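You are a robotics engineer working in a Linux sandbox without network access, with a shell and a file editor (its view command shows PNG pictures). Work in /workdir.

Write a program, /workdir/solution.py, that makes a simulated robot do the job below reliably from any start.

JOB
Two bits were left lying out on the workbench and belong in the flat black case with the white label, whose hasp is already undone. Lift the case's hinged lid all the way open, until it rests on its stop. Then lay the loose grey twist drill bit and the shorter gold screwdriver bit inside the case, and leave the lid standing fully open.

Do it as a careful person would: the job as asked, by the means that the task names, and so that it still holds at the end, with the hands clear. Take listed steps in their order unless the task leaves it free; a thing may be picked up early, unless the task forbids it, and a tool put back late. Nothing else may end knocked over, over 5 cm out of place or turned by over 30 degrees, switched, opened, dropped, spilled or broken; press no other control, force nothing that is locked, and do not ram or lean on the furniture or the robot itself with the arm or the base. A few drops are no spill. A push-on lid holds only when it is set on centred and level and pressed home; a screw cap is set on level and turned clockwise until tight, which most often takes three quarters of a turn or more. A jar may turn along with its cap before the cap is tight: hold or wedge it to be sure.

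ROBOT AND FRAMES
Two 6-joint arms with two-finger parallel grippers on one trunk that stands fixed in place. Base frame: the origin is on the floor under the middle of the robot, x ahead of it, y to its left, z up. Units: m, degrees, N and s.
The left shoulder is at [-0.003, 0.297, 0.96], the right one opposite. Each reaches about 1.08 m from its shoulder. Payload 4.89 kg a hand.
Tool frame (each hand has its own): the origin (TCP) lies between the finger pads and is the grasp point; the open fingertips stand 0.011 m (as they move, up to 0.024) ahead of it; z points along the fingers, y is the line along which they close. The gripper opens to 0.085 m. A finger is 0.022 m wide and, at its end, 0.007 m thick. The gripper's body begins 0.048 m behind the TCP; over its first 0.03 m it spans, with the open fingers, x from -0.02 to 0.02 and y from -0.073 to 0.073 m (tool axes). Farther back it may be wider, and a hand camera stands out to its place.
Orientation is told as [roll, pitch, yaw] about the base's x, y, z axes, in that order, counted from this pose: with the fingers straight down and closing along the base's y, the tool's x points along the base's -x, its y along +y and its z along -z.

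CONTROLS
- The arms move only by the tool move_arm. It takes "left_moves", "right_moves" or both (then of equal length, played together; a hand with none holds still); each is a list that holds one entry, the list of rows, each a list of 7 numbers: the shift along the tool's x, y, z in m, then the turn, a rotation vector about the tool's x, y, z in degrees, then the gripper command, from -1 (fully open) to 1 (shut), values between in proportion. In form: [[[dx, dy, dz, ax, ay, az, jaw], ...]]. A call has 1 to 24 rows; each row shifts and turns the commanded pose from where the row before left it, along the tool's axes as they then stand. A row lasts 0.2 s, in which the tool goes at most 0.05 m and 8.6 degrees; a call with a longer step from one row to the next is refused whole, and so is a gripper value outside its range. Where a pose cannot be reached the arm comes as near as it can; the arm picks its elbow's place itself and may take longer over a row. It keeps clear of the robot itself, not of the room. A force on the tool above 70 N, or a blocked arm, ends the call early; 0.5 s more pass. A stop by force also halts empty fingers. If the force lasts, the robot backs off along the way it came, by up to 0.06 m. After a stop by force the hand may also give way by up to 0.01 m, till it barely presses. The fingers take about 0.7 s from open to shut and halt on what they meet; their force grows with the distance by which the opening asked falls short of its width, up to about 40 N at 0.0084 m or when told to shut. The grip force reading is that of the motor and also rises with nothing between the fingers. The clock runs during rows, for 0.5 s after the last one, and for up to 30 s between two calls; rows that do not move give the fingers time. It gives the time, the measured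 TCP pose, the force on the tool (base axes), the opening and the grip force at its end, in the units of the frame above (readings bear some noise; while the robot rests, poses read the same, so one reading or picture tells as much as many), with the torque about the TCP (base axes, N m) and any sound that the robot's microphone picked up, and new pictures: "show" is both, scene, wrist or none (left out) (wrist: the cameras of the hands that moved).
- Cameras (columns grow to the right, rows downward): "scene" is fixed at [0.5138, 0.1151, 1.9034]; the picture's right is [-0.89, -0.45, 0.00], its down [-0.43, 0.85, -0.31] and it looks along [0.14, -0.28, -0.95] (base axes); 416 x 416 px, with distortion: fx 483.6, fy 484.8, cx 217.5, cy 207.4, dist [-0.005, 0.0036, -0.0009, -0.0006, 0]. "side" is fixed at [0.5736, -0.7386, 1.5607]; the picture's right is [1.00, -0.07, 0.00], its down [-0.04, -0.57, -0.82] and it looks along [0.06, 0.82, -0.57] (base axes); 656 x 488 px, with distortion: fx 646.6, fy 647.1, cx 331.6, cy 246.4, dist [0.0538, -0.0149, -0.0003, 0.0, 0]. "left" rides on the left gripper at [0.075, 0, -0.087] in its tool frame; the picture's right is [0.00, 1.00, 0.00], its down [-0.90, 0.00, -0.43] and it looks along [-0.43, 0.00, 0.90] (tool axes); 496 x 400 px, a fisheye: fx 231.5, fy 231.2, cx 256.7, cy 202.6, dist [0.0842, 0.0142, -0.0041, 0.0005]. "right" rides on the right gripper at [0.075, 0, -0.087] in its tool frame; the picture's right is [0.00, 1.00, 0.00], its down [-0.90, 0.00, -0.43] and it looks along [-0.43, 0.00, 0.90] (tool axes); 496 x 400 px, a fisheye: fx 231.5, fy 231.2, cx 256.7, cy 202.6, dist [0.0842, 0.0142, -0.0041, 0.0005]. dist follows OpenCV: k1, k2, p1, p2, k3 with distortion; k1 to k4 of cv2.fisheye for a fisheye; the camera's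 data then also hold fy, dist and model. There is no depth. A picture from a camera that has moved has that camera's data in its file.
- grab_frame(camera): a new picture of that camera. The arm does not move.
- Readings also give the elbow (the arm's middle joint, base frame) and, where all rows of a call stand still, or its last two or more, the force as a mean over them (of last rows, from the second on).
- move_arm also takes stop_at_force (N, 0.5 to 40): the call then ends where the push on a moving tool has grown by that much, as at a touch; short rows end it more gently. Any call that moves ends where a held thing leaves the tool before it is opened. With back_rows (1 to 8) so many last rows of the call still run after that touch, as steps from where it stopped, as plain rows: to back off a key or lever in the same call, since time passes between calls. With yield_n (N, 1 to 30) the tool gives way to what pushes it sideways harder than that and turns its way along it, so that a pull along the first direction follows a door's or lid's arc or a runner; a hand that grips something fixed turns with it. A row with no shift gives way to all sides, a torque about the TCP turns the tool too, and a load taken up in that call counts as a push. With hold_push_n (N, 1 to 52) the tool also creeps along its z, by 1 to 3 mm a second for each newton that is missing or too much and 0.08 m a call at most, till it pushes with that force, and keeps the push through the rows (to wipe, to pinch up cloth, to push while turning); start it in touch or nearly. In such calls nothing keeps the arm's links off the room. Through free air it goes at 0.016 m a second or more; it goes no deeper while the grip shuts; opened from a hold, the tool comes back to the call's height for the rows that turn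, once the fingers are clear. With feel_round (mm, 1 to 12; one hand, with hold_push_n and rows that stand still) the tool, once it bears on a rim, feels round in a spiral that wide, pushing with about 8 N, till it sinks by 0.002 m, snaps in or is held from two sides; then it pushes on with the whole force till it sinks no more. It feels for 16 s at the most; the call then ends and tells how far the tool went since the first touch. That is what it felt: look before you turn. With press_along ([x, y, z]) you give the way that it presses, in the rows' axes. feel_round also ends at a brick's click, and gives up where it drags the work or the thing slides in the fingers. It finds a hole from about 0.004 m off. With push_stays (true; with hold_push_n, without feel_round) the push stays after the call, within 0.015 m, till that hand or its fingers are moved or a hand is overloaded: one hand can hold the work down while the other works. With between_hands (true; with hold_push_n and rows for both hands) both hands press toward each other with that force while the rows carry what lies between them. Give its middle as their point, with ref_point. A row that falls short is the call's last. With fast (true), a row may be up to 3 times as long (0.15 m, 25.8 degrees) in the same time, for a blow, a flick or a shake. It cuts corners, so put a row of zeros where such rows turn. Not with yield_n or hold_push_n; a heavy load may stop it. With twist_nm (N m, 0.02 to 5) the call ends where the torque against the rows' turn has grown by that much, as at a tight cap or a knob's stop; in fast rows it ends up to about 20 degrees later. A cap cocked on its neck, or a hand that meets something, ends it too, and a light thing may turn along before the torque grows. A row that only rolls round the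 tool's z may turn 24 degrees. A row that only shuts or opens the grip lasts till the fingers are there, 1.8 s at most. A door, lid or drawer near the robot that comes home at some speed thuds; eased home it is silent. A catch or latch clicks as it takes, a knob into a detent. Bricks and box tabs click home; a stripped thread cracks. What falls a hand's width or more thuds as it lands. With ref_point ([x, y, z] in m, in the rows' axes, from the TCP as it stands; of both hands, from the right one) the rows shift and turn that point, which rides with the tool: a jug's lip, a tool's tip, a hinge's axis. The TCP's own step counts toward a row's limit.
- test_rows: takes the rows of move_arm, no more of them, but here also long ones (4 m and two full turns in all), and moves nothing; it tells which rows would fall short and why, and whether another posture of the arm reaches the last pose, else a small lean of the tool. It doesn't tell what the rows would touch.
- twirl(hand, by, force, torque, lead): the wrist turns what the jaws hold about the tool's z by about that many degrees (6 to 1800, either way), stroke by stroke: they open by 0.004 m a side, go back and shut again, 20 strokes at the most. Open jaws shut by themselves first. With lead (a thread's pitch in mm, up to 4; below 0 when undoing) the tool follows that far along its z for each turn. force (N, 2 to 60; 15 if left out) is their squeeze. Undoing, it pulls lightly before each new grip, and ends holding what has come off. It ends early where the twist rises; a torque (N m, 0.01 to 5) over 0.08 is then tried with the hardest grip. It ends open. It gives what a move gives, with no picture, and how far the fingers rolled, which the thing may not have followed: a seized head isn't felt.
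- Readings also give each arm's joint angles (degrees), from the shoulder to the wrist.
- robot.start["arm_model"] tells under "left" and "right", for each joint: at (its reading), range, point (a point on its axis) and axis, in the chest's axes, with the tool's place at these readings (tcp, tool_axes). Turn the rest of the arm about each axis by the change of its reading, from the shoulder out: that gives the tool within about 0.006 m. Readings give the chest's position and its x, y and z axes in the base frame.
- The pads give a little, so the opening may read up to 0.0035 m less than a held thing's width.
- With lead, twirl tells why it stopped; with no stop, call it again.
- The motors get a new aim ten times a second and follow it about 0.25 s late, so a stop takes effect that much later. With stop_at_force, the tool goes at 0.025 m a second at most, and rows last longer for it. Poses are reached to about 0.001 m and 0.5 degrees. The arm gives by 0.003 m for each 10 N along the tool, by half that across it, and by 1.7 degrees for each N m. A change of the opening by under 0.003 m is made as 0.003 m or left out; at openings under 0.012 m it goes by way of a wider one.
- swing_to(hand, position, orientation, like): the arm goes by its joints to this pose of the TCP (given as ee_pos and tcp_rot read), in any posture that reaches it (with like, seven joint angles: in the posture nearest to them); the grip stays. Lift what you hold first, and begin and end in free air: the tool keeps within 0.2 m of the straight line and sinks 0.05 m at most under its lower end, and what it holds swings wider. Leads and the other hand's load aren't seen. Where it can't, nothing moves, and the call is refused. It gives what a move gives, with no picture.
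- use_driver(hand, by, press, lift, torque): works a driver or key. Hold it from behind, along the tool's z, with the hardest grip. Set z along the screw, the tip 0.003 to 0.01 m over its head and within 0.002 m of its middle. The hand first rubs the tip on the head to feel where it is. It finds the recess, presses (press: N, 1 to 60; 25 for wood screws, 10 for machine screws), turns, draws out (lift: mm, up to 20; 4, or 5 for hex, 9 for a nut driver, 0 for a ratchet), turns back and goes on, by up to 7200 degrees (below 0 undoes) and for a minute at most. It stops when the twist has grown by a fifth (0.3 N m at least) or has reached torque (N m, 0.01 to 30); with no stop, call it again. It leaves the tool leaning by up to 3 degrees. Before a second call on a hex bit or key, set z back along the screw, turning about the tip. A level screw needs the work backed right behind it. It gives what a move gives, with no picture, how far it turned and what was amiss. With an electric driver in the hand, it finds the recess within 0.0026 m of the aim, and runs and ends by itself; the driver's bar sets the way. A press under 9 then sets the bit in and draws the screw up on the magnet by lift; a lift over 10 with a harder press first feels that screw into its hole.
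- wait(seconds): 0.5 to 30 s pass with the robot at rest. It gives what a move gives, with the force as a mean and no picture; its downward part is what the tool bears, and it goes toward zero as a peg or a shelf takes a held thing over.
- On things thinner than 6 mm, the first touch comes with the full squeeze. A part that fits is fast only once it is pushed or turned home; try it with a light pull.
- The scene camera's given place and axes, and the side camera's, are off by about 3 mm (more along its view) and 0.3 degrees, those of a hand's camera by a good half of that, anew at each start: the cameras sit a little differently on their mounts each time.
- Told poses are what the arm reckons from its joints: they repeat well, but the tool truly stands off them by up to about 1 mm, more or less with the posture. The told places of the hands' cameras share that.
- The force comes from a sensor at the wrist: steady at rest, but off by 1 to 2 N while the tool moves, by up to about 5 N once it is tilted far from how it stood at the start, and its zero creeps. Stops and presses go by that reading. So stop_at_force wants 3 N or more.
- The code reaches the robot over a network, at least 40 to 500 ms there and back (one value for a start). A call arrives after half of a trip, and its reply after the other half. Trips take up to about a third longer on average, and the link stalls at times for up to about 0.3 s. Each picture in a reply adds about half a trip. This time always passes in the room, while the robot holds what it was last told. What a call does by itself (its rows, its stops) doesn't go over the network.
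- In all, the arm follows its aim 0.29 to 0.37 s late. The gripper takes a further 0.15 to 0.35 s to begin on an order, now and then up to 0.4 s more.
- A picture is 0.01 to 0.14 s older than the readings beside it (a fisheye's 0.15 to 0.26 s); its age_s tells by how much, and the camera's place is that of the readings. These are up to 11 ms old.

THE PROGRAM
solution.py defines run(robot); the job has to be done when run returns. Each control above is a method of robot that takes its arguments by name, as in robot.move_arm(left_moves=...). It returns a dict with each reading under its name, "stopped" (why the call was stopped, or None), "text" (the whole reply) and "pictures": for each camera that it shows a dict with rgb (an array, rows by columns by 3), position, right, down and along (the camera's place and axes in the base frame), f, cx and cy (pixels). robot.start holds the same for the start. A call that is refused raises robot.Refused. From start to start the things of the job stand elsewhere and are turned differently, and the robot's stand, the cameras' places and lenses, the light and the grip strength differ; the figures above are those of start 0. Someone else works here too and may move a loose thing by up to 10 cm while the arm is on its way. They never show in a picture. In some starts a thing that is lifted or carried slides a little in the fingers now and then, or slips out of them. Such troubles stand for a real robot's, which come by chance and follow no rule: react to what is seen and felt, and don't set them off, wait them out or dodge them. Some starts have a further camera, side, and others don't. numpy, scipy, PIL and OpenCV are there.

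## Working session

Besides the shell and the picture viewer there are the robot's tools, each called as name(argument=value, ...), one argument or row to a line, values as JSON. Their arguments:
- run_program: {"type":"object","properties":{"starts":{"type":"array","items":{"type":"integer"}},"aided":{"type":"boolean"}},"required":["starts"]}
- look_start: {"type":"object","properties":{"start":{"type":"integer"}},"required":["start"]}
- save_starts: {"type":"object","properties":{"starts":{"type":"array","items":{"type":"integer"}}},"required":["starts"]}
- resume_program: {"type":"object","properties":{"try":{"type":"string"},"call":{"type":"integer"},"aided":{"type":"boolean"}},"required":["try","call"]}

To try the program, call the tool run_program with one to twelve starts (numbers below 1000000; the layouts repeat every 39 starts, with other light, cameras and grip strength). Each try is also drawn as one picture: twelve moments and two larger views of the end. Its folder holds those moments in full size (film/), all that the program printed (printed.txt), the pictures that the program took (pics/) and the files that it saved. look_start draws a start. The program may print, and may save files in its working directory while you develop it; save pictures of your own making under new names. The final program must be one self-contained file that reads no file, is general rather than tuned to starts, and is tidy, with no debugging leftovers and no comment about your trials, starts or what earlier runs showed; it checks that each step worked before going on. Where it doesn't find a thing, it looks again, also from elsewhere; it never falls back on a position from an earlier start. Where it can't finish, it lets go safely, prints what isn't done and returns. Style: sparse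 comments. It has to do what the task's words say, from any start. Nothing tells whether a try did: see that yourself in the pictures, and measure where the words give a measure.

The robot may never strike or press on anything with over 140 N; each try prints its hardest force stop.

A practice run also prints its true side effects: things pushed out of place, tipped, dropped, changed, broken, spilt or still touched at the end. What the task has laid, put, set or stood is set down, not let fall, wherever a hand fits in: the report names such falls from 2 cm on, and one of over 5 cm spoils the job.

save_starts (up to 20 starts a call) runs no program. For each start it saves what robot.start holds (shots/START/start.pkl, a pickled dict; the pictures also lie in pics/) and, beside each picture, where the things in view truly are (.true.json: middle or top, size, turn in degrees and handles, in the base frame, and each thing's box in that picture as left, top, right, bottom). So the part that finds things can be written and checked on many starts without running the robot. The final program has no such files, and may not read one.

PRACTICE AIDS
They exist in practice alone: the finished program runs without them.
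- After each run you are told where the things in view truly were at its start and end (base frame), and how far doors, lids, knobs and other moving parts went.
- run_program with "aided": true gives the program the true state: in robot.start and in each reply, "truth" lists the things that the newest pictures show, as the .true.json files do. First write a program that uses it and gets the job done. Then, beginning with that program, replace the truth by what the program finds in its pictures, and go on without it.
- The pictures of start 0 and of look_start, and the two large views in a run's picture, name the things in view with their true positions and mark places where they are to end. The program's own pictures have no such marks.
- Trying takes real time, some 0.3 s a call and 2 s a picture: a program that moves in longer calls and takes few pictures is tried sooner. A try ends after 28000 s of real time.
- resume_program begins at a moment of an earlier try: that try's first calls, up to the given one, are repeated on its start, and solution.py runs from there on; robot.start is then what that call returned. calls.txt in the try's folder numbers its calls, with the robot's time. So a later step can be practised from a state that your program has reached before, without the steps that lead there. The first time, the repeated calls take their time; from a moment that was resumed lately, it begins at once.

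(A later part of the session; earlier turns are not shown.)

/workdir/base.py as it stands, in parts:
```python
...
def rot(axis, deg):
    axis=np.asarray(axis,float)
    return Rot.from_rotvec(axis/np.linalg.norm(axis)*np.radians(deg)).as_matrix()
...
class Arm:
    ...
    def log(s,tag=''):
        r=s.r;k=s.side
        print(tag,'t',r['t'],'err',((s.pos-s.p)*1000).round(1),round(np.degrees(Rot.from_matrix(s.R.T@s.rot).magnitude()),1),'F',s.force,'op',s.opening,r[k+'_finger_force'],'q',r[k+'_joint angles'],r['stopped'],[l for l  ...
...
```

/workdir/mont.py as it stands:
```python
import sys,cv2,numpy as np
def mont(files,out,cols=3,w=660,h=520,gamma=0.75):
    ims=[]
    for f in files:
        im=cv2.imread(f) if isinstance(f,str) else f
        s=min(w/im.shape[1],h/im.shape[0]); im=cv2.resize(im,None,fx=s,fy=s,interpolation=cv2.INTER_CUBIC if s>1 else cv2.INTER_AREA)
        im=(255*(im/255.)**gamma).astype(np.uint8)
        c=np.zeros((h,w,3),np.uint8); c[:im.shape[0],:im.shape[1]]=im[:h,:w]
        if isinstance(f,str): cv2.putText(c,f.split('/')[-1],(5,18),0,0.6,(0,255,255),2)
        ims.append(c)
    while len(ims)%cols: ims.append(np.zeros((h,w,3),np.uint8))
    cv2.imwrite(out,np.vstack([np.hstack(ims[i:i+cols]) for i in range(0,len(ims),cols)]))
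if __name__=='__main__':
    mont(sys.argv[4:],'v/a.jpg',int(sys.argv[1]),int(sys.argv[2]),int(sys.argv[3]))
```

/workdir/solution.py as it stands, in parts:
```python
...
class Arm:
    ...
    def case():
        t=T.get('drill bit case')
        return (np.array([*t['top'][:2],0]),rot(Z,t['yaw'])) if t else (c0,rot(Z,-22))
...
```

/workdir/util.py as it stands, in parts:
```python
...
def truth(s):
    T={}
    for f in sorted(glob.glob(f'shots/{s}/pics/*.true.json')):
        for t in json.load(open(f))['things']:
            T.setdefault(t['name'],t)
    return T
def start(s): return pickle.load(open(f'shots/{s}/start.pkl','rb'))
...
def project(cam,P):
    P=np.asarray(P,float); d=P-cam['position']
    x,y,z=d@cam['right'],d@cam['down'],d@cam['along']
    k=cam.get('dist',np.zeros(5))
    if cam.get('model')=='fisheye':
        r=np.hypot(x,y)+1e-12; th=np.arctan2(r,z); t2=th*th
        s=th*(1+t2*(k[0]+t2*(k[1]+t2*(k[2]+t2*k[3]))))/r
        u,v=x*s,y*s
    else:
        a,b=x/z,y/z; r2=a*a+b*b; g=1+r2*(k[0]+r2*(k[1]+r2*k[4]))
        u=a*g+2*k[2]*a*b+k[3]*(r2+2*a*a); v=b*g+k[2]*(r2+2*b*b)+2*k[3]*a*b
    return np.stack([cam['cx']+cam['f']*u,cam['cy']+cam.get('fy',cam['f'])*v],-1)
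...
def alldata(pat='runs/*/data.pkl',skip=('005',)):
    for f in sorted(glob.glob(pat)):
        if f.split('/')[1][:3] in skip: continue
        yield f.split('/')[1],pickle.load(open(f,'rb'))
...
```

View /workdir/v/a.jpg

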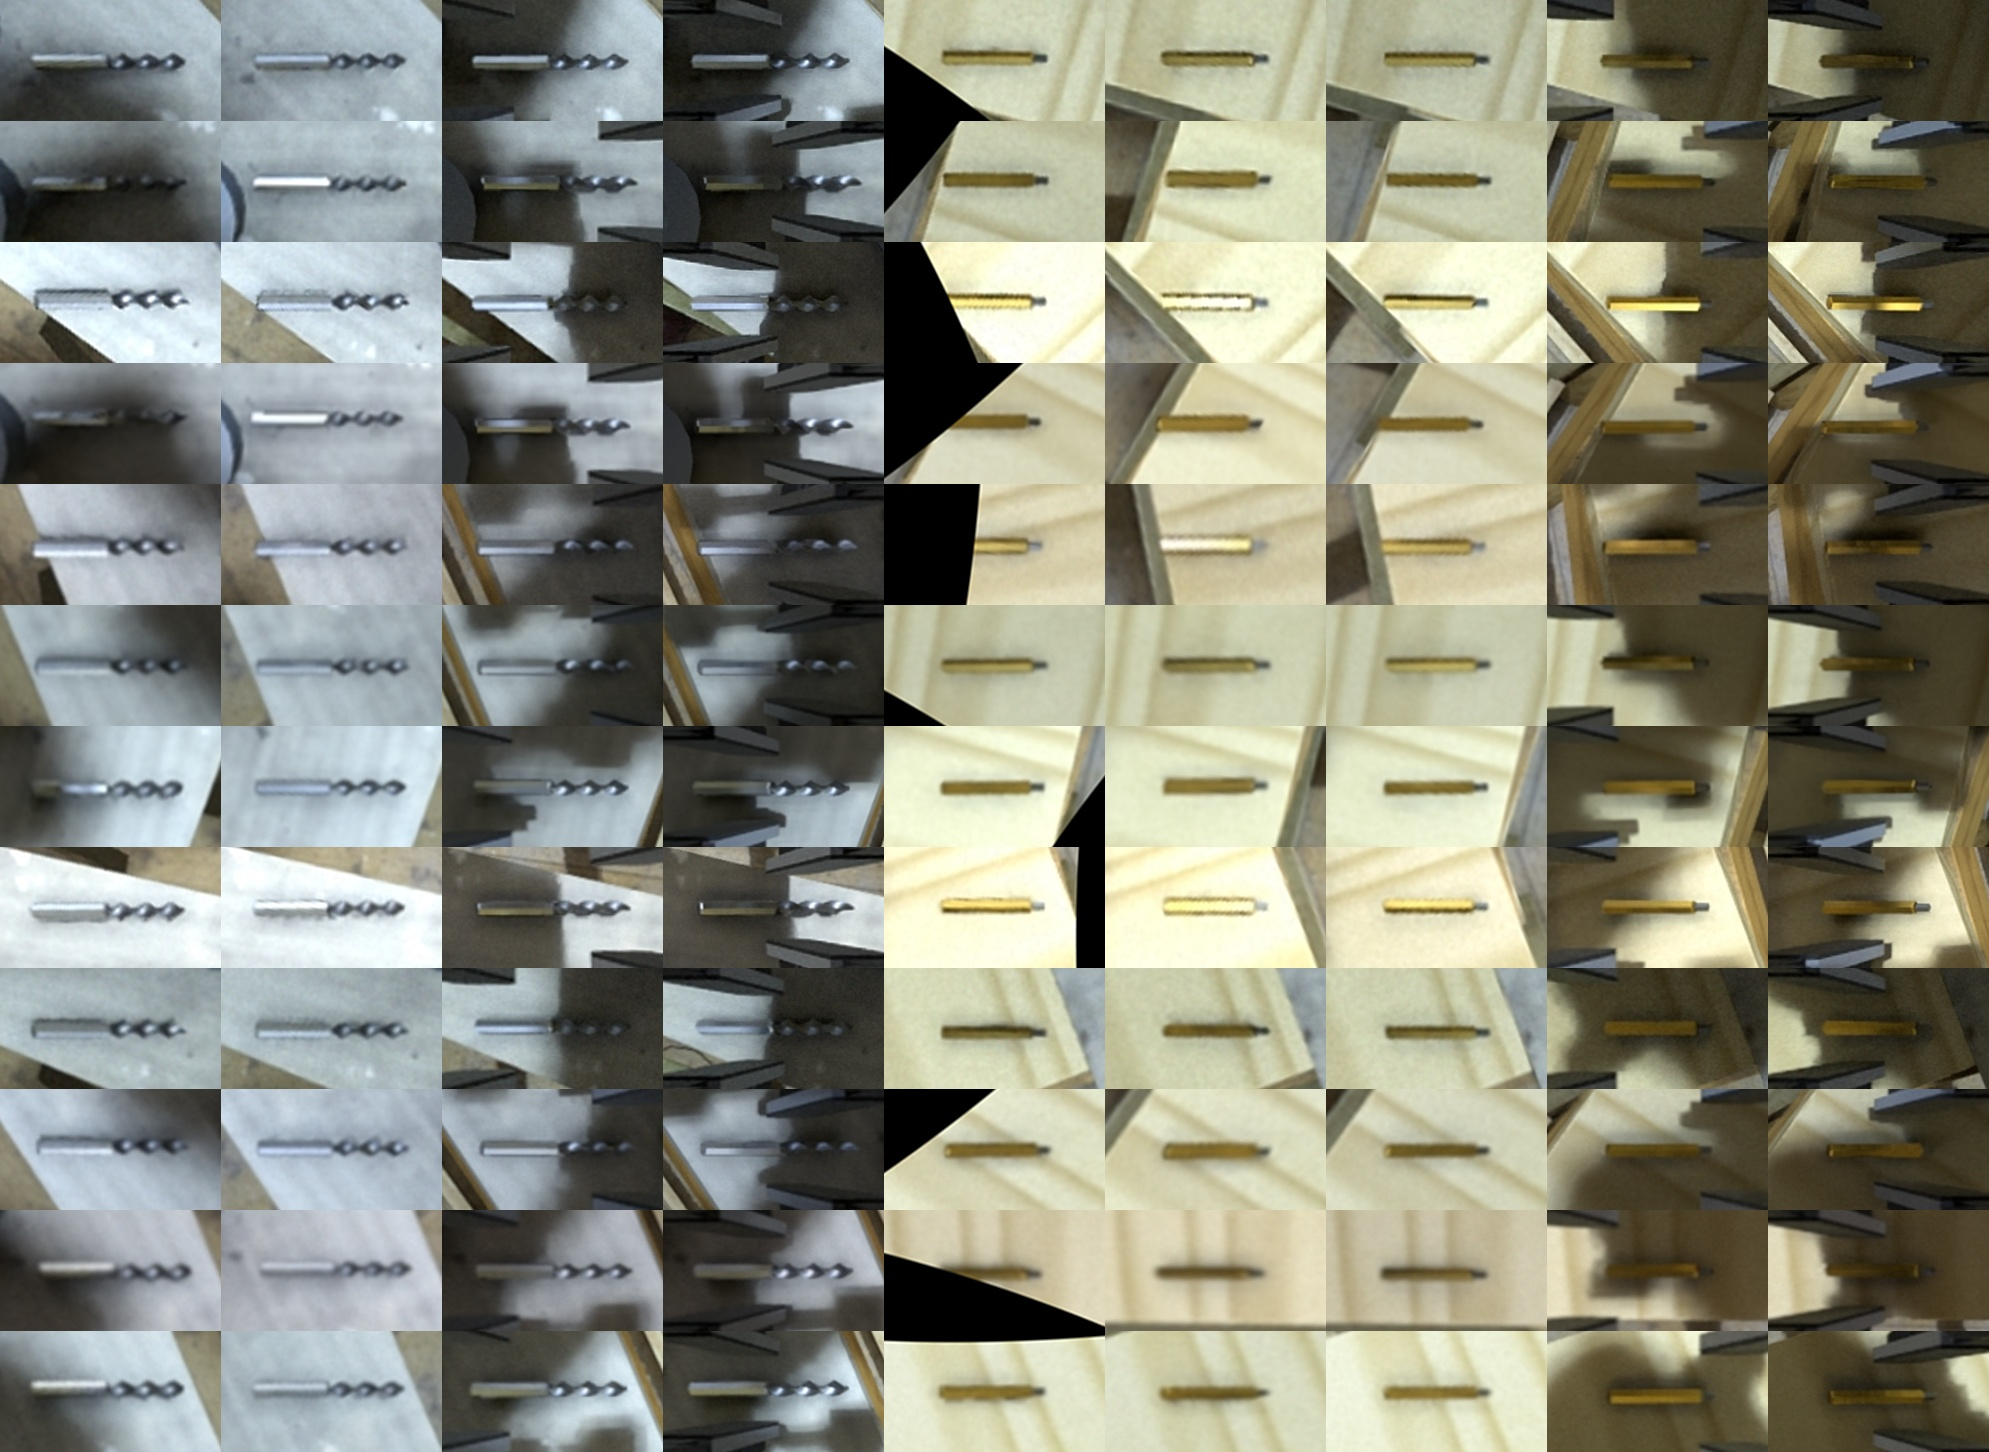

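```bash
cd /workdir
cat > cal.py <<'E'
from util import *
from base import rot,X,Z
from scipy.optimize import minimize
from scipy.ndimage import map_coordinates
F=[]
for run,D in alldata():
    for d in D:
        if d[1]!='right' or d[0].split()[0] not in('shut','pre','half','open','over','placed','end','survey'): continue
        c=[t for t in d[3] if t['name']=='drill bit case' and 'top' in t]; l=[t for t in d[3] if t['name']=='drill bit case lid']
        if not c or not l or c[0]['yaw']!=-22: continue
        g=cv2.GaussianBlur(np.log(d[2]['rgb'].astype(np.float32).mean(2)+12),(0,0),0.7)
        F.append((d[0],d[2],g,np.array([*c[0]['top'][:2],0]),l[0]['now']))
Y=rot(Z,-22); H=np.array([0,0.0646,0.938])
def prof(a,b,dirn,lid,tags,rng=0.008):
    out=[]; S=np.arange(-rng,rng+1e-9,0.0005)
    for tag,cam,g,c,th in F:
        if tag.split()[0] not in tags: continue
        P=np.linspace(a,b,25)[None]+S[:,None,None]*np.array(dirn)
        if lid: P=H+(P-H)@rot(X,-th).T
        uv=project(cam,c+P@Y.T); ok=(uv[...,1]<215)&(uv[...,1]>2)&(uv[...,0]>2)&(uv[...,0]<493)
        if ok.all(0).sum()<6: continue
        v=map_coordinates(g,[uv[...,1],uv[...,0]],order=1)[:,ok.all(0)]
        out.append(np.median(np.abs(np.gradient(v,axis=0)),1))
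    m=np.mean(out,0); base=np.dot(a,dirn)
    return [(round(base+S[i],4),round(float(m[i]),2)) for i in range(1,len(S)-1) if m[i]>m[i-1] and m[i]>=m[i+1] and m[i]>0.3*m.max()]
V=[0,1,0];U=[1,0,0]
for z in (0.950,0.952):
  for tags in (('shut',),('pre',)):
    print(z,tags,'label v',prof([-.05,.025,z],[.05,.025,z],V,1,tags,.004),prof([-.05,-.026,z],[.05,-.026,z],V,1,tags,.004),'back',prof([-.08,.062,z],[.08,.062,z],V,1,tags))
  tags=('shut',)
  print('  u',prof([-.06,-.02,z],[-.06,.02,z],U,1,tags),prof([.06,-.02,z],[.06,.02,z],U,1,tags),'far',prof([.098,-.05,z],[.098,.05,z],U,1,tags),'near',prof([-.098,-.05,z],[-.098,.05,z],U,1,tags),'front',prof([-.09,-.066,z],[-.02,-.066,z],V,1,tags))
for tags in (('open','end'),('over',),('placed',)):
    z=0.938
    print(tags,'rim front',prof([-.09,-.061,z],[.02,-.061,z],V,0,tags),'near',prof([-.096,-.05,z],[-.096,.05,z],U,0,tags),'far',prof([.096,-.05,z],[.096,.05,z],U,0,tags),'back',prof([-.09,.061,z],[.02,.061,z],V,0,tags))
    print('   foot near',prof([-.096,-.05,.9],[-.096,.05,.9],U,0,tags),'lid near',prof([-.098,-.05,z],[-.098,.04,z],U,1,tags),'lid front',prof([-.09,-.066,z],[-.02,-.066,z],V,1,tags,.012))
E
python3 cal.py | sed 's/np.float64//g'
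```

```text
0.95 ('shut',) label v [((0.026), 0.1)] [((-0.0255), 0.13)] back [((0.0635), 0.07)]
0.95 ('pre',) label v [((0.0275), 0.06)] [((-0.024), 0.09)] back [((0.064), 0.02), ((0.0655), 0.02), ((0.0685), 0.02)]
numpy/_core/fromnumeric.py:3860: RuntimeWarning: Mean of empty slice.
  return _methods._mean(a, axis=axis, dtype=dtype,
numpy/_core/_methods.py:144: RuntimeWarning: invalid value encountered in scalar divide
  ret = ret.dtype.type(ret / rcount)
Traceback (most recent call last):
  File "/workdir/cal.py", line 31, in <module>
    print('  u',prof([-.06,-.02,z],[-.06,.02,z],U,1,tags),prof([.06,-.02,z],[.06,.02,z],U,1,tags),'far',prof([.098,-.05,z],[.098,.05,z],U,1,tags),'near',prof([-.098,-.05,z],[-.098,.05,z],U,1,tags),'front',prof([-.09,-.066,z],[-.02,-.066,z],V,1,tags))
                                                                                                        ~~~~^^^^^^^^^^^^^^^^^^^^^^^^^^^^^^^^^^^^^
  File "/workdir/cal.py", line 25, in prof
    return [(round(base+S[i],4),round(float(m[i]),2)) for i in range(1,len(S)-1) if m[i]>m[i-1] and m[i]>=m[i+1] and m[i]>0.3*m.max()]
                                                                                    ~^^^
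IndexError: invalid index to scalar variable.
```

```bash
cd /workdir; sed -i 's/    m=np.mean(out,0); base/    if not out: return None\n    m=np.mean(out,0); base/; s/for z in (0.950,0.952)/for z in (0.951,0.952)/' cal.py; python3 cal.py | sed 's/np.float64//g; s/[()]//g'
```

```text
0.951 'shut', label v [0.0255, 0.11] [-0.0255, 0.13] back [0.063, 0.07]
0.951 'pre', label v [0.0255, 0.06] [-0.0255, 0.09] back [0.0615, 0.02, 0.064, 0.02, 0.0695, 0.01]
  u [-0.06, 0.09] [0.06, 0.11] far None near [-0.1015, 0.04, -0.1, 0.04, -0.098, 0.02] front [-0.0655, 0.03, -0.0635, 0.02]
0.952 'shut', label v [0.025, 0.11] [-0.026, 0.13] back [0.0625, 0.07]
0.952 'pre', label v [0.023, 0.06] [-0.027, 0.1] back [0.058, 0.02, 0.0595, 0.02, 0.062, 0.02, 0.065, 0.01, 0.0675, 0.01]
  u [-0.0605, 0.09] [0.0595, 0.11] far None near [-0.1015, 0.04, -0.1005, 0.04, -0.098, 0.02] front [-0.0655, 0.03, -0.0635, 0.02]
'open', 'end' rim front [-0.0655, 0.02, -0.0595, 0.05] near [-0.0995, 0.02, -0.096, 0.02] far None back [0.059, 0.03, 0.064, 0.06, 0.0675, 0.06]
   foot near [-0.0995, 0.06] lid near [-0.104, 0.08] lid front [-0.07, 0.04, -0.064, 0.02]
'over', rim front [-0.0605, 0.19, -0.0545, 0.15] near [-0.095, 0.18, -0.091, 0.06] far None back [0.0595, 0.07, 0.0645, 0.14, 0.068, 0.12]
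   foot near [-0.0995, 0.04, -0.096, 0.06, -0.0935, 0.02, -0.092, 0.02] lid near [-0.101, 0.05, -0.0985, 0.05] lid front None
'placed', rim front [-0.0595, 0.23, -0.055, 0.17] near [-0.0945, 0.23] far [0.095, 0.05, 0.1, 0.06] back [0.0595, 0.06, 0.0645, 0.14, 0.068, 0.11]
   foot near [-0.0915, 0.2] lid near [-0.102, 0.04, -0.1, 0.08] lid front None
```

```bash
cd /workdir
cat > vis.py <<'E'
"""Open the drill bit case with the right hand and lay the two loose bits in it."""
from collections import namedtuple
from itertools import product

import cv2
import numpy as np
from scipy.spatial.transform import Rotation

X, Y, Z = np.eye(3)
DOWN = np.diag([-1.0, 1.0, -1.0])
BENCH_GUESS = 0.9

# Case frame: origin on the bench under its middle, x along the hinge, y toward it.
BODY = np.array([[-0.095, -0.060, 0.0], [0.095, 0.060, 0.038]])
HOLLOW = np.array([[-0.090, -0.055, 0.005], [0.090, 0.055, 0.038]])
LID = np.array([[-0.098, -0.0655, 0.0385], [0.098, 0.063, 0.051]])
LABEL = np.array([[-0.060, -0.025, 0.051], [0.060, 0.025, 0.051]])
HINGE = np.array([0.0, 0.0646, 0.038])
LID_STOP = 110.0


def rot(axis, degrees):
    return Rotation.from_rotvec(np.multiply.outer(np.radians(degrees), axis)).as_matrix()


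def fingertip(opening):
    """How far the fingertips stand ahead of the TCP."""
    return np.sqrt(0.0571 ** 2 - (opening / 2 - 0.0048) ** 2) * 0.93 - 0.0289


class Case(namedtuple("Case", "x y z yaw lid")):
    @property
    def axes(self):
        return rot(Z, self.yaw)

    def to_base(self, local):
        return np.asarray(local) @ self.axes.T + self[:3]

    def to_local(self, points):
        return (np.asarray(points) - self[:3]) @ self.axes


class View:
    """A picture, its camera model and a mask of the pixels that show the room."""

    def __init__(self, picture, hand=None):
        self.cam = picture
        self.position = np.asarray(picture["position"], float)
        self.axes = np.array([picture[k] for k in ("right", "down", "along")], float)
        self.log = np.log(np.asarray(picture["rgb"], np.float32) + 12)
        rows, cols = np.indices(self.log.shape[:2])
        free = np.ones(rows.shape, np.uint8)
        if picture.get("model") == "fisheye":
            free[np.hypot(cols - picture["cx"], rows - picture["cy"]) > 1.18 * picture["f"]] = 0
        if hand is not None:
            tcp, axes, opening = hand
            tip, half = fingertip(opening), opening / 2
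            parts = [(0.02, (-0.04, 0.04), (-0.08, -0.046))]
            for s in (-1, 1):
                parts.append((0.012, (s * (half - 0.001), s * (half + 0.010)), (-0.05, tip + 0.002)))
                parts.append((0.016, (s * half, s * 0.085), (-0.08, tip - 0.034)))
            for x, y, z in parts:
                corners = self.project(tcp + np.array(list(product((-x, x), y, z))) @ axes.T)
                cv2.fillConvexPoly(free, cv2.convexHull(corners.astype(np.int32)), 0)
        self.free = free.astype(np.float32)
        self._slopes = {}

    def project(self, points):
        c = self.cam
        k = c.get("dist", np.zeros(5))
        x, y, z = np.moveaxis(((points - self.position) @ self.axes.T).astype(np.float32), -1, 0)
        if c.get("model") == "fisheye":
            r = np.hypot(x, y) + 1e-9
            angle = np.minimum(np.arctan2(r, z), 1.6)
            scale = angle * np.polyval([*k[3::-1], 1], angle ** 2) / r
            u, v = x * scale, y * scale
        else:
            x, y = x / np.maximum(z, 1e-3), y / np.maximum(z, 1e-3)
            r2 = np.minimum(x * x + y * y, 2)
            scale = np.polyval([k[4], k[1], k[0], 1], r2)
            u = x * scale + 2 * k[2] * x * y + k[3] * (r2 + 2 * x * x)
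            v = y * scale + 2 * k[3] * x * y + k[2] * (r2 + 2 * y * y)
        return np.stack([c["cx"] + c["f"] * u, c["cy"] + c.get("fy", c["f"]) * v], -1).astype(np.float32)

    def plan(self, centre, half, step):
        """The level plane through centre as a square map: log colours, validity, points."""
        ticks = np.arange(-round(half / step), round(half / step) + 1) * step
        points = centre + ticks[None, :, None] * X + ticks[:, None, None] * Y
        pixels = self.project(points)
        return (cv2.remap(self.log, pixels, None, cv2.INTER_LINEAR, borderMode=cv2.BORDER_REPLICATE),
                cv2.remap(self.free, pixels, None, cv2.INTER_NEAREST), points)

    def slopes(self, blur):
        """Gradients of brightness and of warmth, in units of a step's height."""
        if blur not in self._slopes:
            planes = np.dstack([self.log.mean(2), self.log[..., 0] - self.log[..., 2]])
            planes = cv2.GaussianBlur(planes, (0, 0), blur) * 2.5 * np.hypot(blur, 0.8)
            self._slopes[blur] = np.dstack([np.gradient(planes, axis=1), np.gradient(planes, axis=0)])
        return self._slopes[blur]


def peaks(score, count, radius):
    """The highest well separated maxima of a map, as (value, row, column)."""
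    score, found = score.copy(), []
    for _ in range(count):
        _, value, _, (col, row) = cv2.minMaxLoc(score)
        found.append((value, row, col))
        cv2.circle(score, (col, row), radius, -9, -1)
    return found


def turned_grid(half, step, yaw):
    """Lengthwise and crosswise coordinates of a kernel's cells."""
    y, x = (np.indices((2 * half + 1,) * 2) - half) * step
    c, s = np.cos(np.radians(yaw)), np.sin(np.radians(yaw))
    return x * c + y * s, y * c - x * s


def spot_shut_cases(view, centre, half):
    """Likely places of the shut case: a white label on a dark lid on a lighter bench."""
    step, reach = 0.004, 35
    image, valid, points = view.plan(centre + LID[1, 2] * Z, half, step)
    grey = image.min(2)
    yaws, scores = np.arange(-90, 90, 6), []
    for yaw in yaws:
        u, v = np.abs(turned_grid(reach, step, yaw))
        label, lid = np.maximum(u - LABEL[1, 0], v - LABEL[1, 1]), np.maximum(u - LID[1, 0], v - LID[1, 1])

        def mean(source, part):
            return cv2.filter2D(source, -1, np.float32(part / part.sum()), borderType=cv2.BORDER_CONSTANT)

        margin = (label > 0.006) & (lid < -0.006)
        dark = mean(grey, margin)
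        rough = np.sqrt(np.maximum(mean(grey * grey, margin) - dark * dark, 0))
        contrast = mean(grey, label < -0.002) - dark
        scores.append(np.where(mean(valid, lid < 0) > 0.8, contrast / (rough + 0.25), 0))
    best = np.argmax(scores, 0)
    return [(value, Case(*points[row, col, :2], centre[2], yaws[best[row, col]], 0.0))
            for value, row, col in peaks(np.max(scores, 0), 3, 15)]


def lid_points(case, local):
    return case.to_base(HINGE + (local - HINGE) @ rot(X, -case.lid).T)


def facing_front(case, view):
    """Turn a shut case round if need be: the label's long line of print is on the hasp's side."""
    grid = np.stack(np.meshgrid(np.r_[-46:-32, 33:47], np.arange(8, 20), [51]), -1)[:, :, 0] / 1000
    ink = [np.abs(np.diff(cv2.remap(view.log, view.project(case.to_base(grid * (1, s, 1))), None,
                                    cv2.INTER_LINEAR), axis=1)).mean() for s in (-1, 1)]
    return case if ink[0] > ink[1] else case._replace(yaw=case.yaw % 360 - 180)


def box_edges(box, eye, inward=False):
    """Short pieces of those edges of a box that border a face turned to the eye."""
    facing = np.array([eye < box[0], eye > box[1]]) ^ inward
    if inward:
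        facing[1, 2] = False
    pieces = []
    for along in range(3):
        a, b = (along + 1) % 3, (along + 2) % 3
        count = round((box[1, along] - box[0, along]) / 0.012)
        for i, j in product((0, 1), repeat=2):
            if count > 1 and (facing[i, a] or facing[j, b] or (inward and (2, 1) in ((a, i), (b, j)))):
                edge = np.empty((count, 2, 3))
                edge[..., a], edge[..., b] = box[i, a], box[j, b]
                edge[..., along] = np.linspace(*box[:, along], 2 * count + 1)[1::2, None] + (-0.002, 0.002)
                pieces.append(edge)
    return np.concatenate(pieces) if pieces else np.empty((0, 2, 3))


def hidden_by(box, points, eye):
    hits = (box[:, None] + [[[0.0008]], [[-0.0008]]] - eye) / (points - eye + 1e-12)
    enter, leave = hits.min(0).max(1), hits.max(0).min(1)
    return (enter < leave) & (enter < 1)


def visible_edges(case, view):
    """Edge pieces of body and lid, each in its own frame, that this view should show."""
    swing = rot(X, -case.lid)
    eye = case.to_local(view.position)
    lid_eye = HINGE + (eye - HINGE) @ swing
    inner = box_edges(HOLLOW, eye, inward=True)
    middle = inner.mean(1)
    at_rim = middle + (eye - middle) * ((HOLLOW[1, 2] - middle[:, 2:]) / (eye[2] - middle[:, 2:]))
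    body = np.concatenate([box_edges(BODY, eye), inner[(np.abs(at_rim) <= HOLLOW[1] + 1e-4).all(1)]])
    body = body[~hidden_by(LID, HINGE + (body.mean(1) - HINGE) @ swing, lid_eye)]
    lid = box_edges(LID, lid_eye)
    if lid_eye[2] > LID[1, 2] + 0.04:
        lid = np.concatenate([lid, box_edges(LABEL, lid_eye)])
    return body, lid[~hidden_by(BODY, HINGE + (lid.mean(1) - HINGE) @ swing.T, eye)]


def edge_support(poses, edges, view, blur):
    """For each pose, how well the picture's gradients agree with the edges (0 to 1)."""
    body, lid = (e.reshape(-1, 3) for e in edges)
    lid = HINGE + (lid - HINGE) @ rot(X, poses[:, 4])
    local = np.concatenate([np.broadcast_to(body, (len(poses), *body.shape)), lid], 1)
    ends = view.project(local @ rot(Z, -poses[:, 3]) + poses[:, None, :3])
    middle, run = (ends[:, ::2] + ends[:, 1::2]) / 2, ends[:, 1::2] - ends[:, ::2]
    run /= np.linalg.norm(run, axis=-1, keepdims=True) + 1e-6
    slope = cv2.remap(view.slopes(blur), middle, None, cv2.INTER_LINEAR)
    seen = cv2.remap(view.free, middle, None, cv2.INTER_NEAREST)
    across = np.linalg.norm(slope[..., :2] * run[..., 1:] - slope[..., 2:] * run[..., :1], axis=-1)
    along = np.linalg.norm(slope[..., :2] * run[..., :1] + slope[..., 2:] * run[..., 1:], axis=-1)
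    sharp = np.maximum(across - 1.5 * along, 0)
    return (seen * sharp / (sharp + 0.2) + (1 - seen) * 0.2).mean(1)


def fit_case(views, guess, spread):
    """Shrinking random search for the case's pose and lid angle; gives (support, case)."""
    rng = np.random.default_rng(0)
    mean, cov = np.array(guess, float), np.diag(np.square(spread)) + 1e-14 * np.eye(5)
    for blur in (3.0,) * 2 + (1.6,) * 3 + (0.8,) * 7:
        edges = [visible_edges(Case(*mean), view) for view in views]
        poses = np.vstack([mean, rng.multivariate_normal(mean, cov, 300)])
        poses[:, 4] = np.maximum(poses[:, 4], 0)
        support = np.mean([edge_support(poses, e, view, blur) for e, view in zip(edges, views)], 0)
        elite = poses[np.argsort(-support)[:25]]
        mean, cov = elite[:10].mean(0), 0.2 * cov + 0.8 * np.cov(elite.T)
    return support.max(), Case(*mean)
E
cat > tcase.py <<'E'
from util import alldata,start,truth
from vis import *
import time,sys
rng=np.random.default_rng(1)
if 'coarse' in sys.argv:
  for cam in ('scene','side','right'):
    out=[]
    for s in range(40):
        d=start(s); t=np.array(truth(s)['drill bit case lid']['centre']); v=View(d['pictures'][cam],(np.array(d['right_ee_pos']),DOWN,0.085) if cam=='right' else None)
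        C=spot_shut_cases(v,np.array([0.75,0,0.9]),0.5); e=[np.hypot(c.x-t[0],c.y-t[1]) for _,c in C]
        good=max([C[i][0] for i in range(3) if e[i]<0.02],default=0); bad=max([C[i][0] for i in range(3) if e[i]>0.05],default=0)
        sc,f=fit_case([v],C[0][1],(.005,.005,.01,3,0)); f=facing_front(f,v)
        out.append((good,bad,e[0],C[0][1].yaw+22,sc,np.hypot(f.x-t[0],f.y-t[1]-.001),f.z-.9,f.yaw+22))
    out=np.array(out); np.set_printoptions(precision=3,suppress=True,linewidth=150); print(cam,'\n',np.percentile(out,[0,5,50,95,100],axis=0))
else:
  E={}
  for run,D in alldata():
    for d in D:
        tag=d[0]+' '+d[1]
        c=[t for t in d[3] if t['name']=='drill bit case' and 'top' in t]; l=[t for t in d[3] if t['name']=='drill bit case lid']
        if not c or not l or tag.split()[0] in('hover','low','held','survey'): continue
        T=np.array([*c[0]['top'][:2],0.9,c[0]['yaw'],l[0]['now']]); v=View(d[2],d[4:7] if d[1]=='right' else None)
        sp=np.array([.006,.006,.003,2.5,5 if T[4]>5 else 0]); g=T+rng.uniform(-1,1,5)*sp*1.2
        t0=time.time(); sc,f=fit_case([v],g,sp); e=np.array(f)-T; e[:3]=e[:3]@rot(Z,-22)*1000
        E.setdefault(tag,[]).append([*e,sc])
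  np.set_printoptions(precision=2,suppress=True,linewidth=170)
  for k,e in E.items(): e=np.array(e); print(k.ljust(24),'mean',e.mean(0),'max',np.abs(e[:,:5]).max(0),'minsc',e[:,5].min().round(2))
  print(time.time()-t0)
E
python3 tcase.py; time python3 tcase.py coarse
```

```text
shut right               mean [-1.63 -0.6   0.99 -0.06 -0.    0.59] max [4.37 2.41 3.01 0.68 0.  ] minsc 0.57
pre right                mean [-0.26 -1.62  0.06 -0.52  0.    0.43] max [2.63 3.69 2.11 1.23 0.  ] minsc 0.42
half right               mean [-7.13 -5.44  6.32 -0.83  1.25  0.41] max [ 9.07  8.46 12.75  1.69  2.25] minsc 0.39
open right               mean [-6.3  -5.44  5.49 -0.39  2.4   0.35] max [10.4   7.16  7.61  1.84  3.51] minsc 0.32
open scene               mean [-0.78 -2.36 11.07  0.58  0.05  0.43] max [11.81  8.93 17.93  2.66  2.88] minsc 0.25
over drill bit right     mean [-2.72  0.48  3.72 -0.31 -1.68  0.32] max [ 4.93  1.26  5.    0.97 14.94] minsc 0.3
placed drill bit right   mean [0.13 0.8  3.66 0.55 6.83 0.42] max [1.88 2.14 5.   1.12 7.45] minsc 0.41
over driver bit right    mean [-3.29  0.94  4.99 -0.27  2.37  0.4 ] max [ 5.92  2.58  6.2   0.84 16.57] minsc 0.39
placed driver bit right  mean [ 1.51  0.44  4.49 -0.43  7.21  0.4 ] max [4.06 1.64 5.8  0.85 8.69] minsc 0.39
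end right                mean [-6.21 -5.17  5.25 -0.45  2.76  0.35] max [9.78 6.95 8.09 2.11 4.4 ] minsc 0.32
0.18189525604248047
scene 
 [[  0.      0.779   0.001 -68.      0.24    0.001  -0.023 -70.935]
 [  1.276   0.839   0.001 -68.      0.279   0.002  -0.003 -65.791]
 [  2.128   1.015   0.006  -2.      0.611   0.007   0.017  -0.313]
 [  2.951   1.597   0.534  -2.      0.67    0.538   0.027   0.905]
 [  3.1     1.974   0.581  -2.      0.684   0.559   0.029 112.096]]
side 
 [[ 1.713  0.906  0.001 -2.     0.52   0.001 -0.005 -1.002]
 [ 1.915  0.945  0.001 -2.     0.528  0.002 -0.001 -0.818]
 [ 2.489  1.307  0.005 -2.     0.563  0.006  0.005  0.059]
 [ 2.997  1.702  0.009 -2.     0.605  0.021  0.017  0.787]
 [ 3.042  1.857  0.009 -2.     0.616  0.022  0.02   0.879]]
right 
 [[   0.       0.818    0.01   -68.       0.12     0.001   -0.074 -143.077]
 [   0.       0.84     0.313  -68.       0.133    0.324   -0.025 -126.483]
 [   0.       0.954    0.479   76.       0.232    0.477    0.006  -71.572]
 [   0.       1.343    0.55   106.       0.332    0.566    0.037  107.648]
 [   1.743    1.504    0.571  106.       0.454    0.576    0.042  108.759]]
real	0m45.295s
user	0m44.548s
sys	0m0.897s
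```

```bash
cd /workdir && ls && cat vis.py
```

```text
__pycache__
base.py
cal.py
e1.py
e2.py
e3.py
e4.py
kin.py
mont.py
pics
runs
shots
solution.py
start0
t1.py
tcase.py
util.py
v
vis.py
"""Open the drill bit case with the right hand and lay the two loose bits in it."""
from collections import namedtuple
from itertools import product

import cv2
import numpy as np
from scipy.spatial.transform import Rotation

X, Y, Z = np.eye(3)
DOWN = np.diag([-1.0, 1.0, -1.0])
BENCH_GUESS = 0.9

# Case frame: origin on the bench under its middle, x along the hinge, y toward it.
BODY = np.array([[-0.095, -0.060, 0.0], [0.095, 0.060, 0.038]])
HOLLOW = np.array([[-0.090, -0.055, 0.005], [0.090, 0.055, 0.038]])
LID = np.array([[-0.098, -0.0655, 0.0385], [0.098, 0.063, 0.051]])
LABEL = np.array([[-0.060, -0.025, 0.051], [0.060, 0.025, 0.051]])
HINGE = np.array([0.0, 0.0646, 0.038])
LID_STOP = 110.0


def rot(axis, degrees):
    return Rotation.from_rotvec(np.multiply.outer(np.radians(degrees), axis)).as_matrix()


def fingertip(opening):
    """How far the fingertips stand ahead of the TCP."""
    return np.sqrt(0.0571 ** 2 - (opening / 2 - 0.0048) ** 2) * 0.93 - 0.0289


class Case(namedtuple("Case", "x y z yaw lid")):
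    @property
    def axes(self):
        return rot(Z, self.yaw)

    def to_base(self, local):
        return np.asarray(local) @ self.axes.T + self[:3]

    def to_local(self, points):
        return (np.asarray(points) - self[:3]) @ self.axes


class View:
    """A picture, its camera model and a mask of the pixels that show the room."""

    def __init__(self, picture, hand=None):
        self.cam = picture
        self.position = np.asarray(picture["position"], float)
        self.axes = np.array([picture[k] for k in ("right", "down", "along")], float)
        self.log = np.log(np.asarray(picture["rgb"], np.float32) + 12)
        rows, cols = np.indices(self.log.shape[:2])
        free = np.ones(rows.shape, np.uint8)
        if picture.get("model") == "fisheye":
            free[np.hypot(cols - picture["cx"], rows - picture["cy"]) > 1.18 * picture["f"]] = 0
        if hand is not None:
            tcp, axes, opening = hand
            tip, half = fingertip(opening), opening / 2
            parts = [(0.02, (-0.04, 0.04), (-0.08, -0.046))]
            for s in (-1, 1):
                parts.append((0.012, (s * (half - 0.001), s * (half + 0.010)), (-0.05, tip + 0.002)))
                parts.append((0.016, (s * half, s * 0.085), (-0.08, tip - 0.034)))
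            for x, y, z in parts:
                corners = self.project(tcp + np.array(list(product((-x, x), y, z))) @ axes.T)
                cv2.fillConvexPoly(free, cv2.convexHull(corners.astype(np.int32)), 0)
        self.free = free.astype(np.float32)
        self._slopes = {}

    def project(self, points):
        c = self.cam
        k = c.get("dist", np.zeros(5))
        x, y, z = np.moveaxis(((points - self.position) @ self.axes.T).astype(np.float32), -1, 0)
        if c.get("model") == "fisheye":
            r = np.hypot(x, y) + 1e-9
            angle = np.minimum(np.arctan2(r, z), 1.6)
            scale = angle * np.polyval([*k[3::-1], 1], angle ** 2) / r
            u, v = x * scale, y * scale
        else:
            x, y = x / np.maximum(z, 1e-3), y / np.maximum(z, 1e-3)
            r2 = np.minimum(x * x + y * y, 2)
            scale = np.polyval([k[4], k[1], k[0], 1], r2)
            u = x * scale + 2 * k[2] * x * y + k[3] * (r2 + 2 * x * x)
            v = y * scale + 2 * k[3] * x * y + k[2] * (r2 + 2 * y * y)
        return np.stack([c["cx"] + c["f"] * u, c["cy"] + c.get("fy", c["f"]) * v], -1).astype(np.float32)

    def plan(self, centre, half, step):
        """The level plane through centre as a square map: log colours, validity, points."""
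        ticks = np.arange(-round(half / step), round(half / step) + 1) * step
        points = centre + ticks[None, :, None] * X + ticks[:, None, None] * Y
        pixels = self.project(points)
        return (cv2.remap(self.log, pixels, None, cv2.INTER_LINEAR, borderMode=cv2.BORDER_REPLICATE),
                cv2.remap(self.free, pixels, None, cv2.INTER_NEAREST), points)

    def slopes(self, blur):
        """Gradients of brightness and of warmth, in units of a step's height."""
        if blur not in self._slopes:
            planes = np.dstack([self.log.mean(2), self.log[..., 0] - self.log[..., 2]])
            planes = cv2.GaussianBlur(planes, (0, 0), blur) * 2.5 * np.hypot(blur, 0.8)
            self._slopes[blur] = np.dstack([np.gradient(planes, axis=1), np.gradient(planes, axis=0)])
        return self._slopes[blur]


def peaks(score, count, radius):
    """The highest well separated maxima of a map, as (value, row, column)."""
    score, found = score.copy(), []
    for _ in range(count):
        _, value, _, (col, row) = cv2.minMaxLoc(score)
        found.append((value, row, col))
        cv2.circle(score, (col, row), radius, -9, -1)
    return found


def turned_grid(half, step, yaw):
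    """Lengthwise and crosswise coordinates of a kernel's cells."""
    y, x = (np.indices((2 * half + 1,) * 2) - half) * step
    c, s = np.cos(np.radians(yaw)), np.sin(np.radians(yaw))
    return x * c + y * s, y * c - x * s


def spot_shut_cases(view, centre, half):
    """Likely places of the shut case: a white label on a dark lid on a lighter bench."""
    step, reach = 0.004, 35
    image, valid, points = view.plan(centre + LID[1, 2] * Z, half, step)
    grey = image.min(2)
    yaws, scores = np.arange(-90, 90, 6), []
    for yaw in yaws:
        u, v = np.abs(turned_grid(reach, step, yaw))
        label, lid = np.maximum(u - LABEL[1, 0], v - LABEL[1, 1]), np.maximum(u - LID[1, 0], v - LID[1, 1])

        def mean(source, part):
            return cv2.filter2D(source, -1, np.float32(part / part.sum()), borderType=cv2.BORDER_CONSTANT)

        margin = (label > 0.006) & (lid < -0.006)
        dark = mean(grey, margin)
        rough = np.sqrt(np.maximum(mean(grey * grey, margin) - dark * dark, 0))
        contrast = mean(grey, label < -0.002) - dark
        scores.append(np.where(mean(valid, lid < 0) > 0.8, contrast / (rough + 0.25), 0))
    best = np.argmax(scores, 0)
    return [(value, Case(*points[row, col, :2], centre[2], yaws[best[row, col]], 0.0))
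            for value, row, col in peaks(np.max(scores, 0), 3, 15)]


def lid_points(case, local):
    return case.to_base(HINGE + (local - HINGE) @ rot(X, -case.lid).T)


def facing_front(case, view):
    """Turn a shut case round if need be: the label's long line of print is on the hasp's side."""
    grid = np.stack(np.meshgrid(np.r_[-46:-32, 33:47], np.arange(8, 20), [51]), -1)[:, :, 0] / 1000
    ink = [np.abs(np.diff(cv2.remap(view.log, view.project(case.to_base(grid * (1, s, 1))), None,
                                    cv2.INTER_LINEAR), axis=1)).mean() for s in (-1, 1)]
    return case if ink[0] > ink[1] else case._replace(yaw=case.yaw % 360 - 180)


def box_edges(box, eye, inward=False):
    """Short pieces of those edges of a box that border a face turned to the eye."""
    facing = np.array([eye < box[0], eye > box[1]]) ^ inward
    if inward:
        facing[1, 2] = False
    pieces = []
    for along in range(3):
        a, b = (along + 1) % 3, (along + 2) % 3
        count = round((box[1, along] - box[0, along]) / 0.012)
        for i, j in product((0, 1), repeat=2):
            if count > 1 and (facing[i, a] or facing[j, b] or (inward and (2, 1) in ((a, i), (b, j)))):
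                edge = np.empty((count, 2, 3))
                edge[..., a], edge[..., b] = box[i, a], box[j, b]
                edge[..., along] = np.linspace(*box[:, along], 2 * count + 1)[1::2, None] + (-0.002, 0.002)
                pieces.append(edge)
    return np.concatenate(pieces) if pieces else np.empty((0, 2, 3))


def hidden_by(box, points, eye):
    hits = (box[:, None] + [[[0.0008]], [[-0.0008]]] - eye) / (points - eye + 1e-12)
    enter, leave = hits.min(0).max(1), hits.max(0).min(1)
    return (enter < leave) & (enter < 1)


def visible_edges(case, view):
    """Edge pieces of body and lid, each in its own frame, that this view should show."""
    swing = rot(X, -case.lid)
    eye = case.to_local(view.position)
    lid_eye = HINGE + (eye - HINGE) @ swing
    inner = box_edges(HOLLOW, eye, inward=True)
    middle = inner.mean(1)
    at_rim = middle + (eye - middle) * ((HOLLOW[1, 2] - middle[:, 2:]) / (eye[2] - middle[:, 2:]))
    body = np.concatenate([box_edges(BODY, eye), inner[(np.abs(at_rim) <= HOLLOW[1] + 1e-4).all(1)]])
    body = body[~hidden_by(LID, HINGE + (body.mean(1) - HINGE) @ swing, lid_eye)]
    lid = box_edges(LID, lid_eye)
    if lid_eye[2] > LID[1, 2] + 0.04:
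        lid = np.concatenate([lid, box_edges(LABEL, lid_eye)])
    return body, lid[~hidden_by(BODY, HINGE + (lid.mean(1) - HINGE) @ swing.T, eye)]


def edge_support(poses, edges, view, blur):
    """For each pose, how well the picture's gradients agree with the edges (0 to 1)."""
    body, lid = (e.reshape(-1, 3) for e in edges)
    lid = HINGE + (lid - HINGE) @ rot(X, poses[:, 4])
    local = np.concatenate([np.broadcast_to(body, (len(poses), *body.shape)), lid], 1)
    ends = view.project(local @ rot(Z, -poses[:, 3]) + poses[:, None, :3])
    middle, run = (ends[:, ::2] + ends[:, 1::2]) / 2, ends[:, 1::2] - ends[:, ::2]
    run /= np.linalg.norm(run, axis=-1, keepdims=True) + 1e-6
    slope = cv2.remap(view.slopes(blur), middle, None, cv2.INTER_LINEAR)
    seen = cv2.remap(view.free, middle, None, cv2.INTER_NEAREST)
    across = np.linalg.norm(slope[..., :2] * run[..., 1:] - slope[..., 2:] * run[..., :1], axis=-1)
    along = np.linalg.norm(slope[..., :2] * run[..., :1] + slope[..., 2:] * run[..., 1:], axis=-1)
    sharp = np.maximum(across - 1.5 * along, 0)
    return (seen * sharp / (sharp + 0.2) + (1 - seen) * 0.2).mean(1)


def fit_case(views, guess, spread):
    """Shrinking random search for the case's pose and lid angle; gives (support, case)."""
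    rng = np.random.default_rng(0)
    mean, cov = np.array(guess, float), np.diag(np.square(spread)) + 1e-14 * np.eye(5)
    for blur in (3.0,) * 2 + (1.6,) * 3 + (0.8,) * 7:
        edges = [visible_edges(Case(*mean), view) for view in views]
        poses = np.vstack([mean, rng.multivariate_normal(mean, cov, 300)])
        poses[:, 4] = np.maximum(poses[:, 4], 0)
        support = np.mean([edge_support(poses, e, view, blur) for e, view in zip(edges, views)], 0)
        elite = poses[np.argsort(-support)[:25]]
        mean, cov = elite[:10].mean(0), 0.2 * cov + 0.8 * np.cov(elite.T)
    return support.max(), Case(*mean)
```

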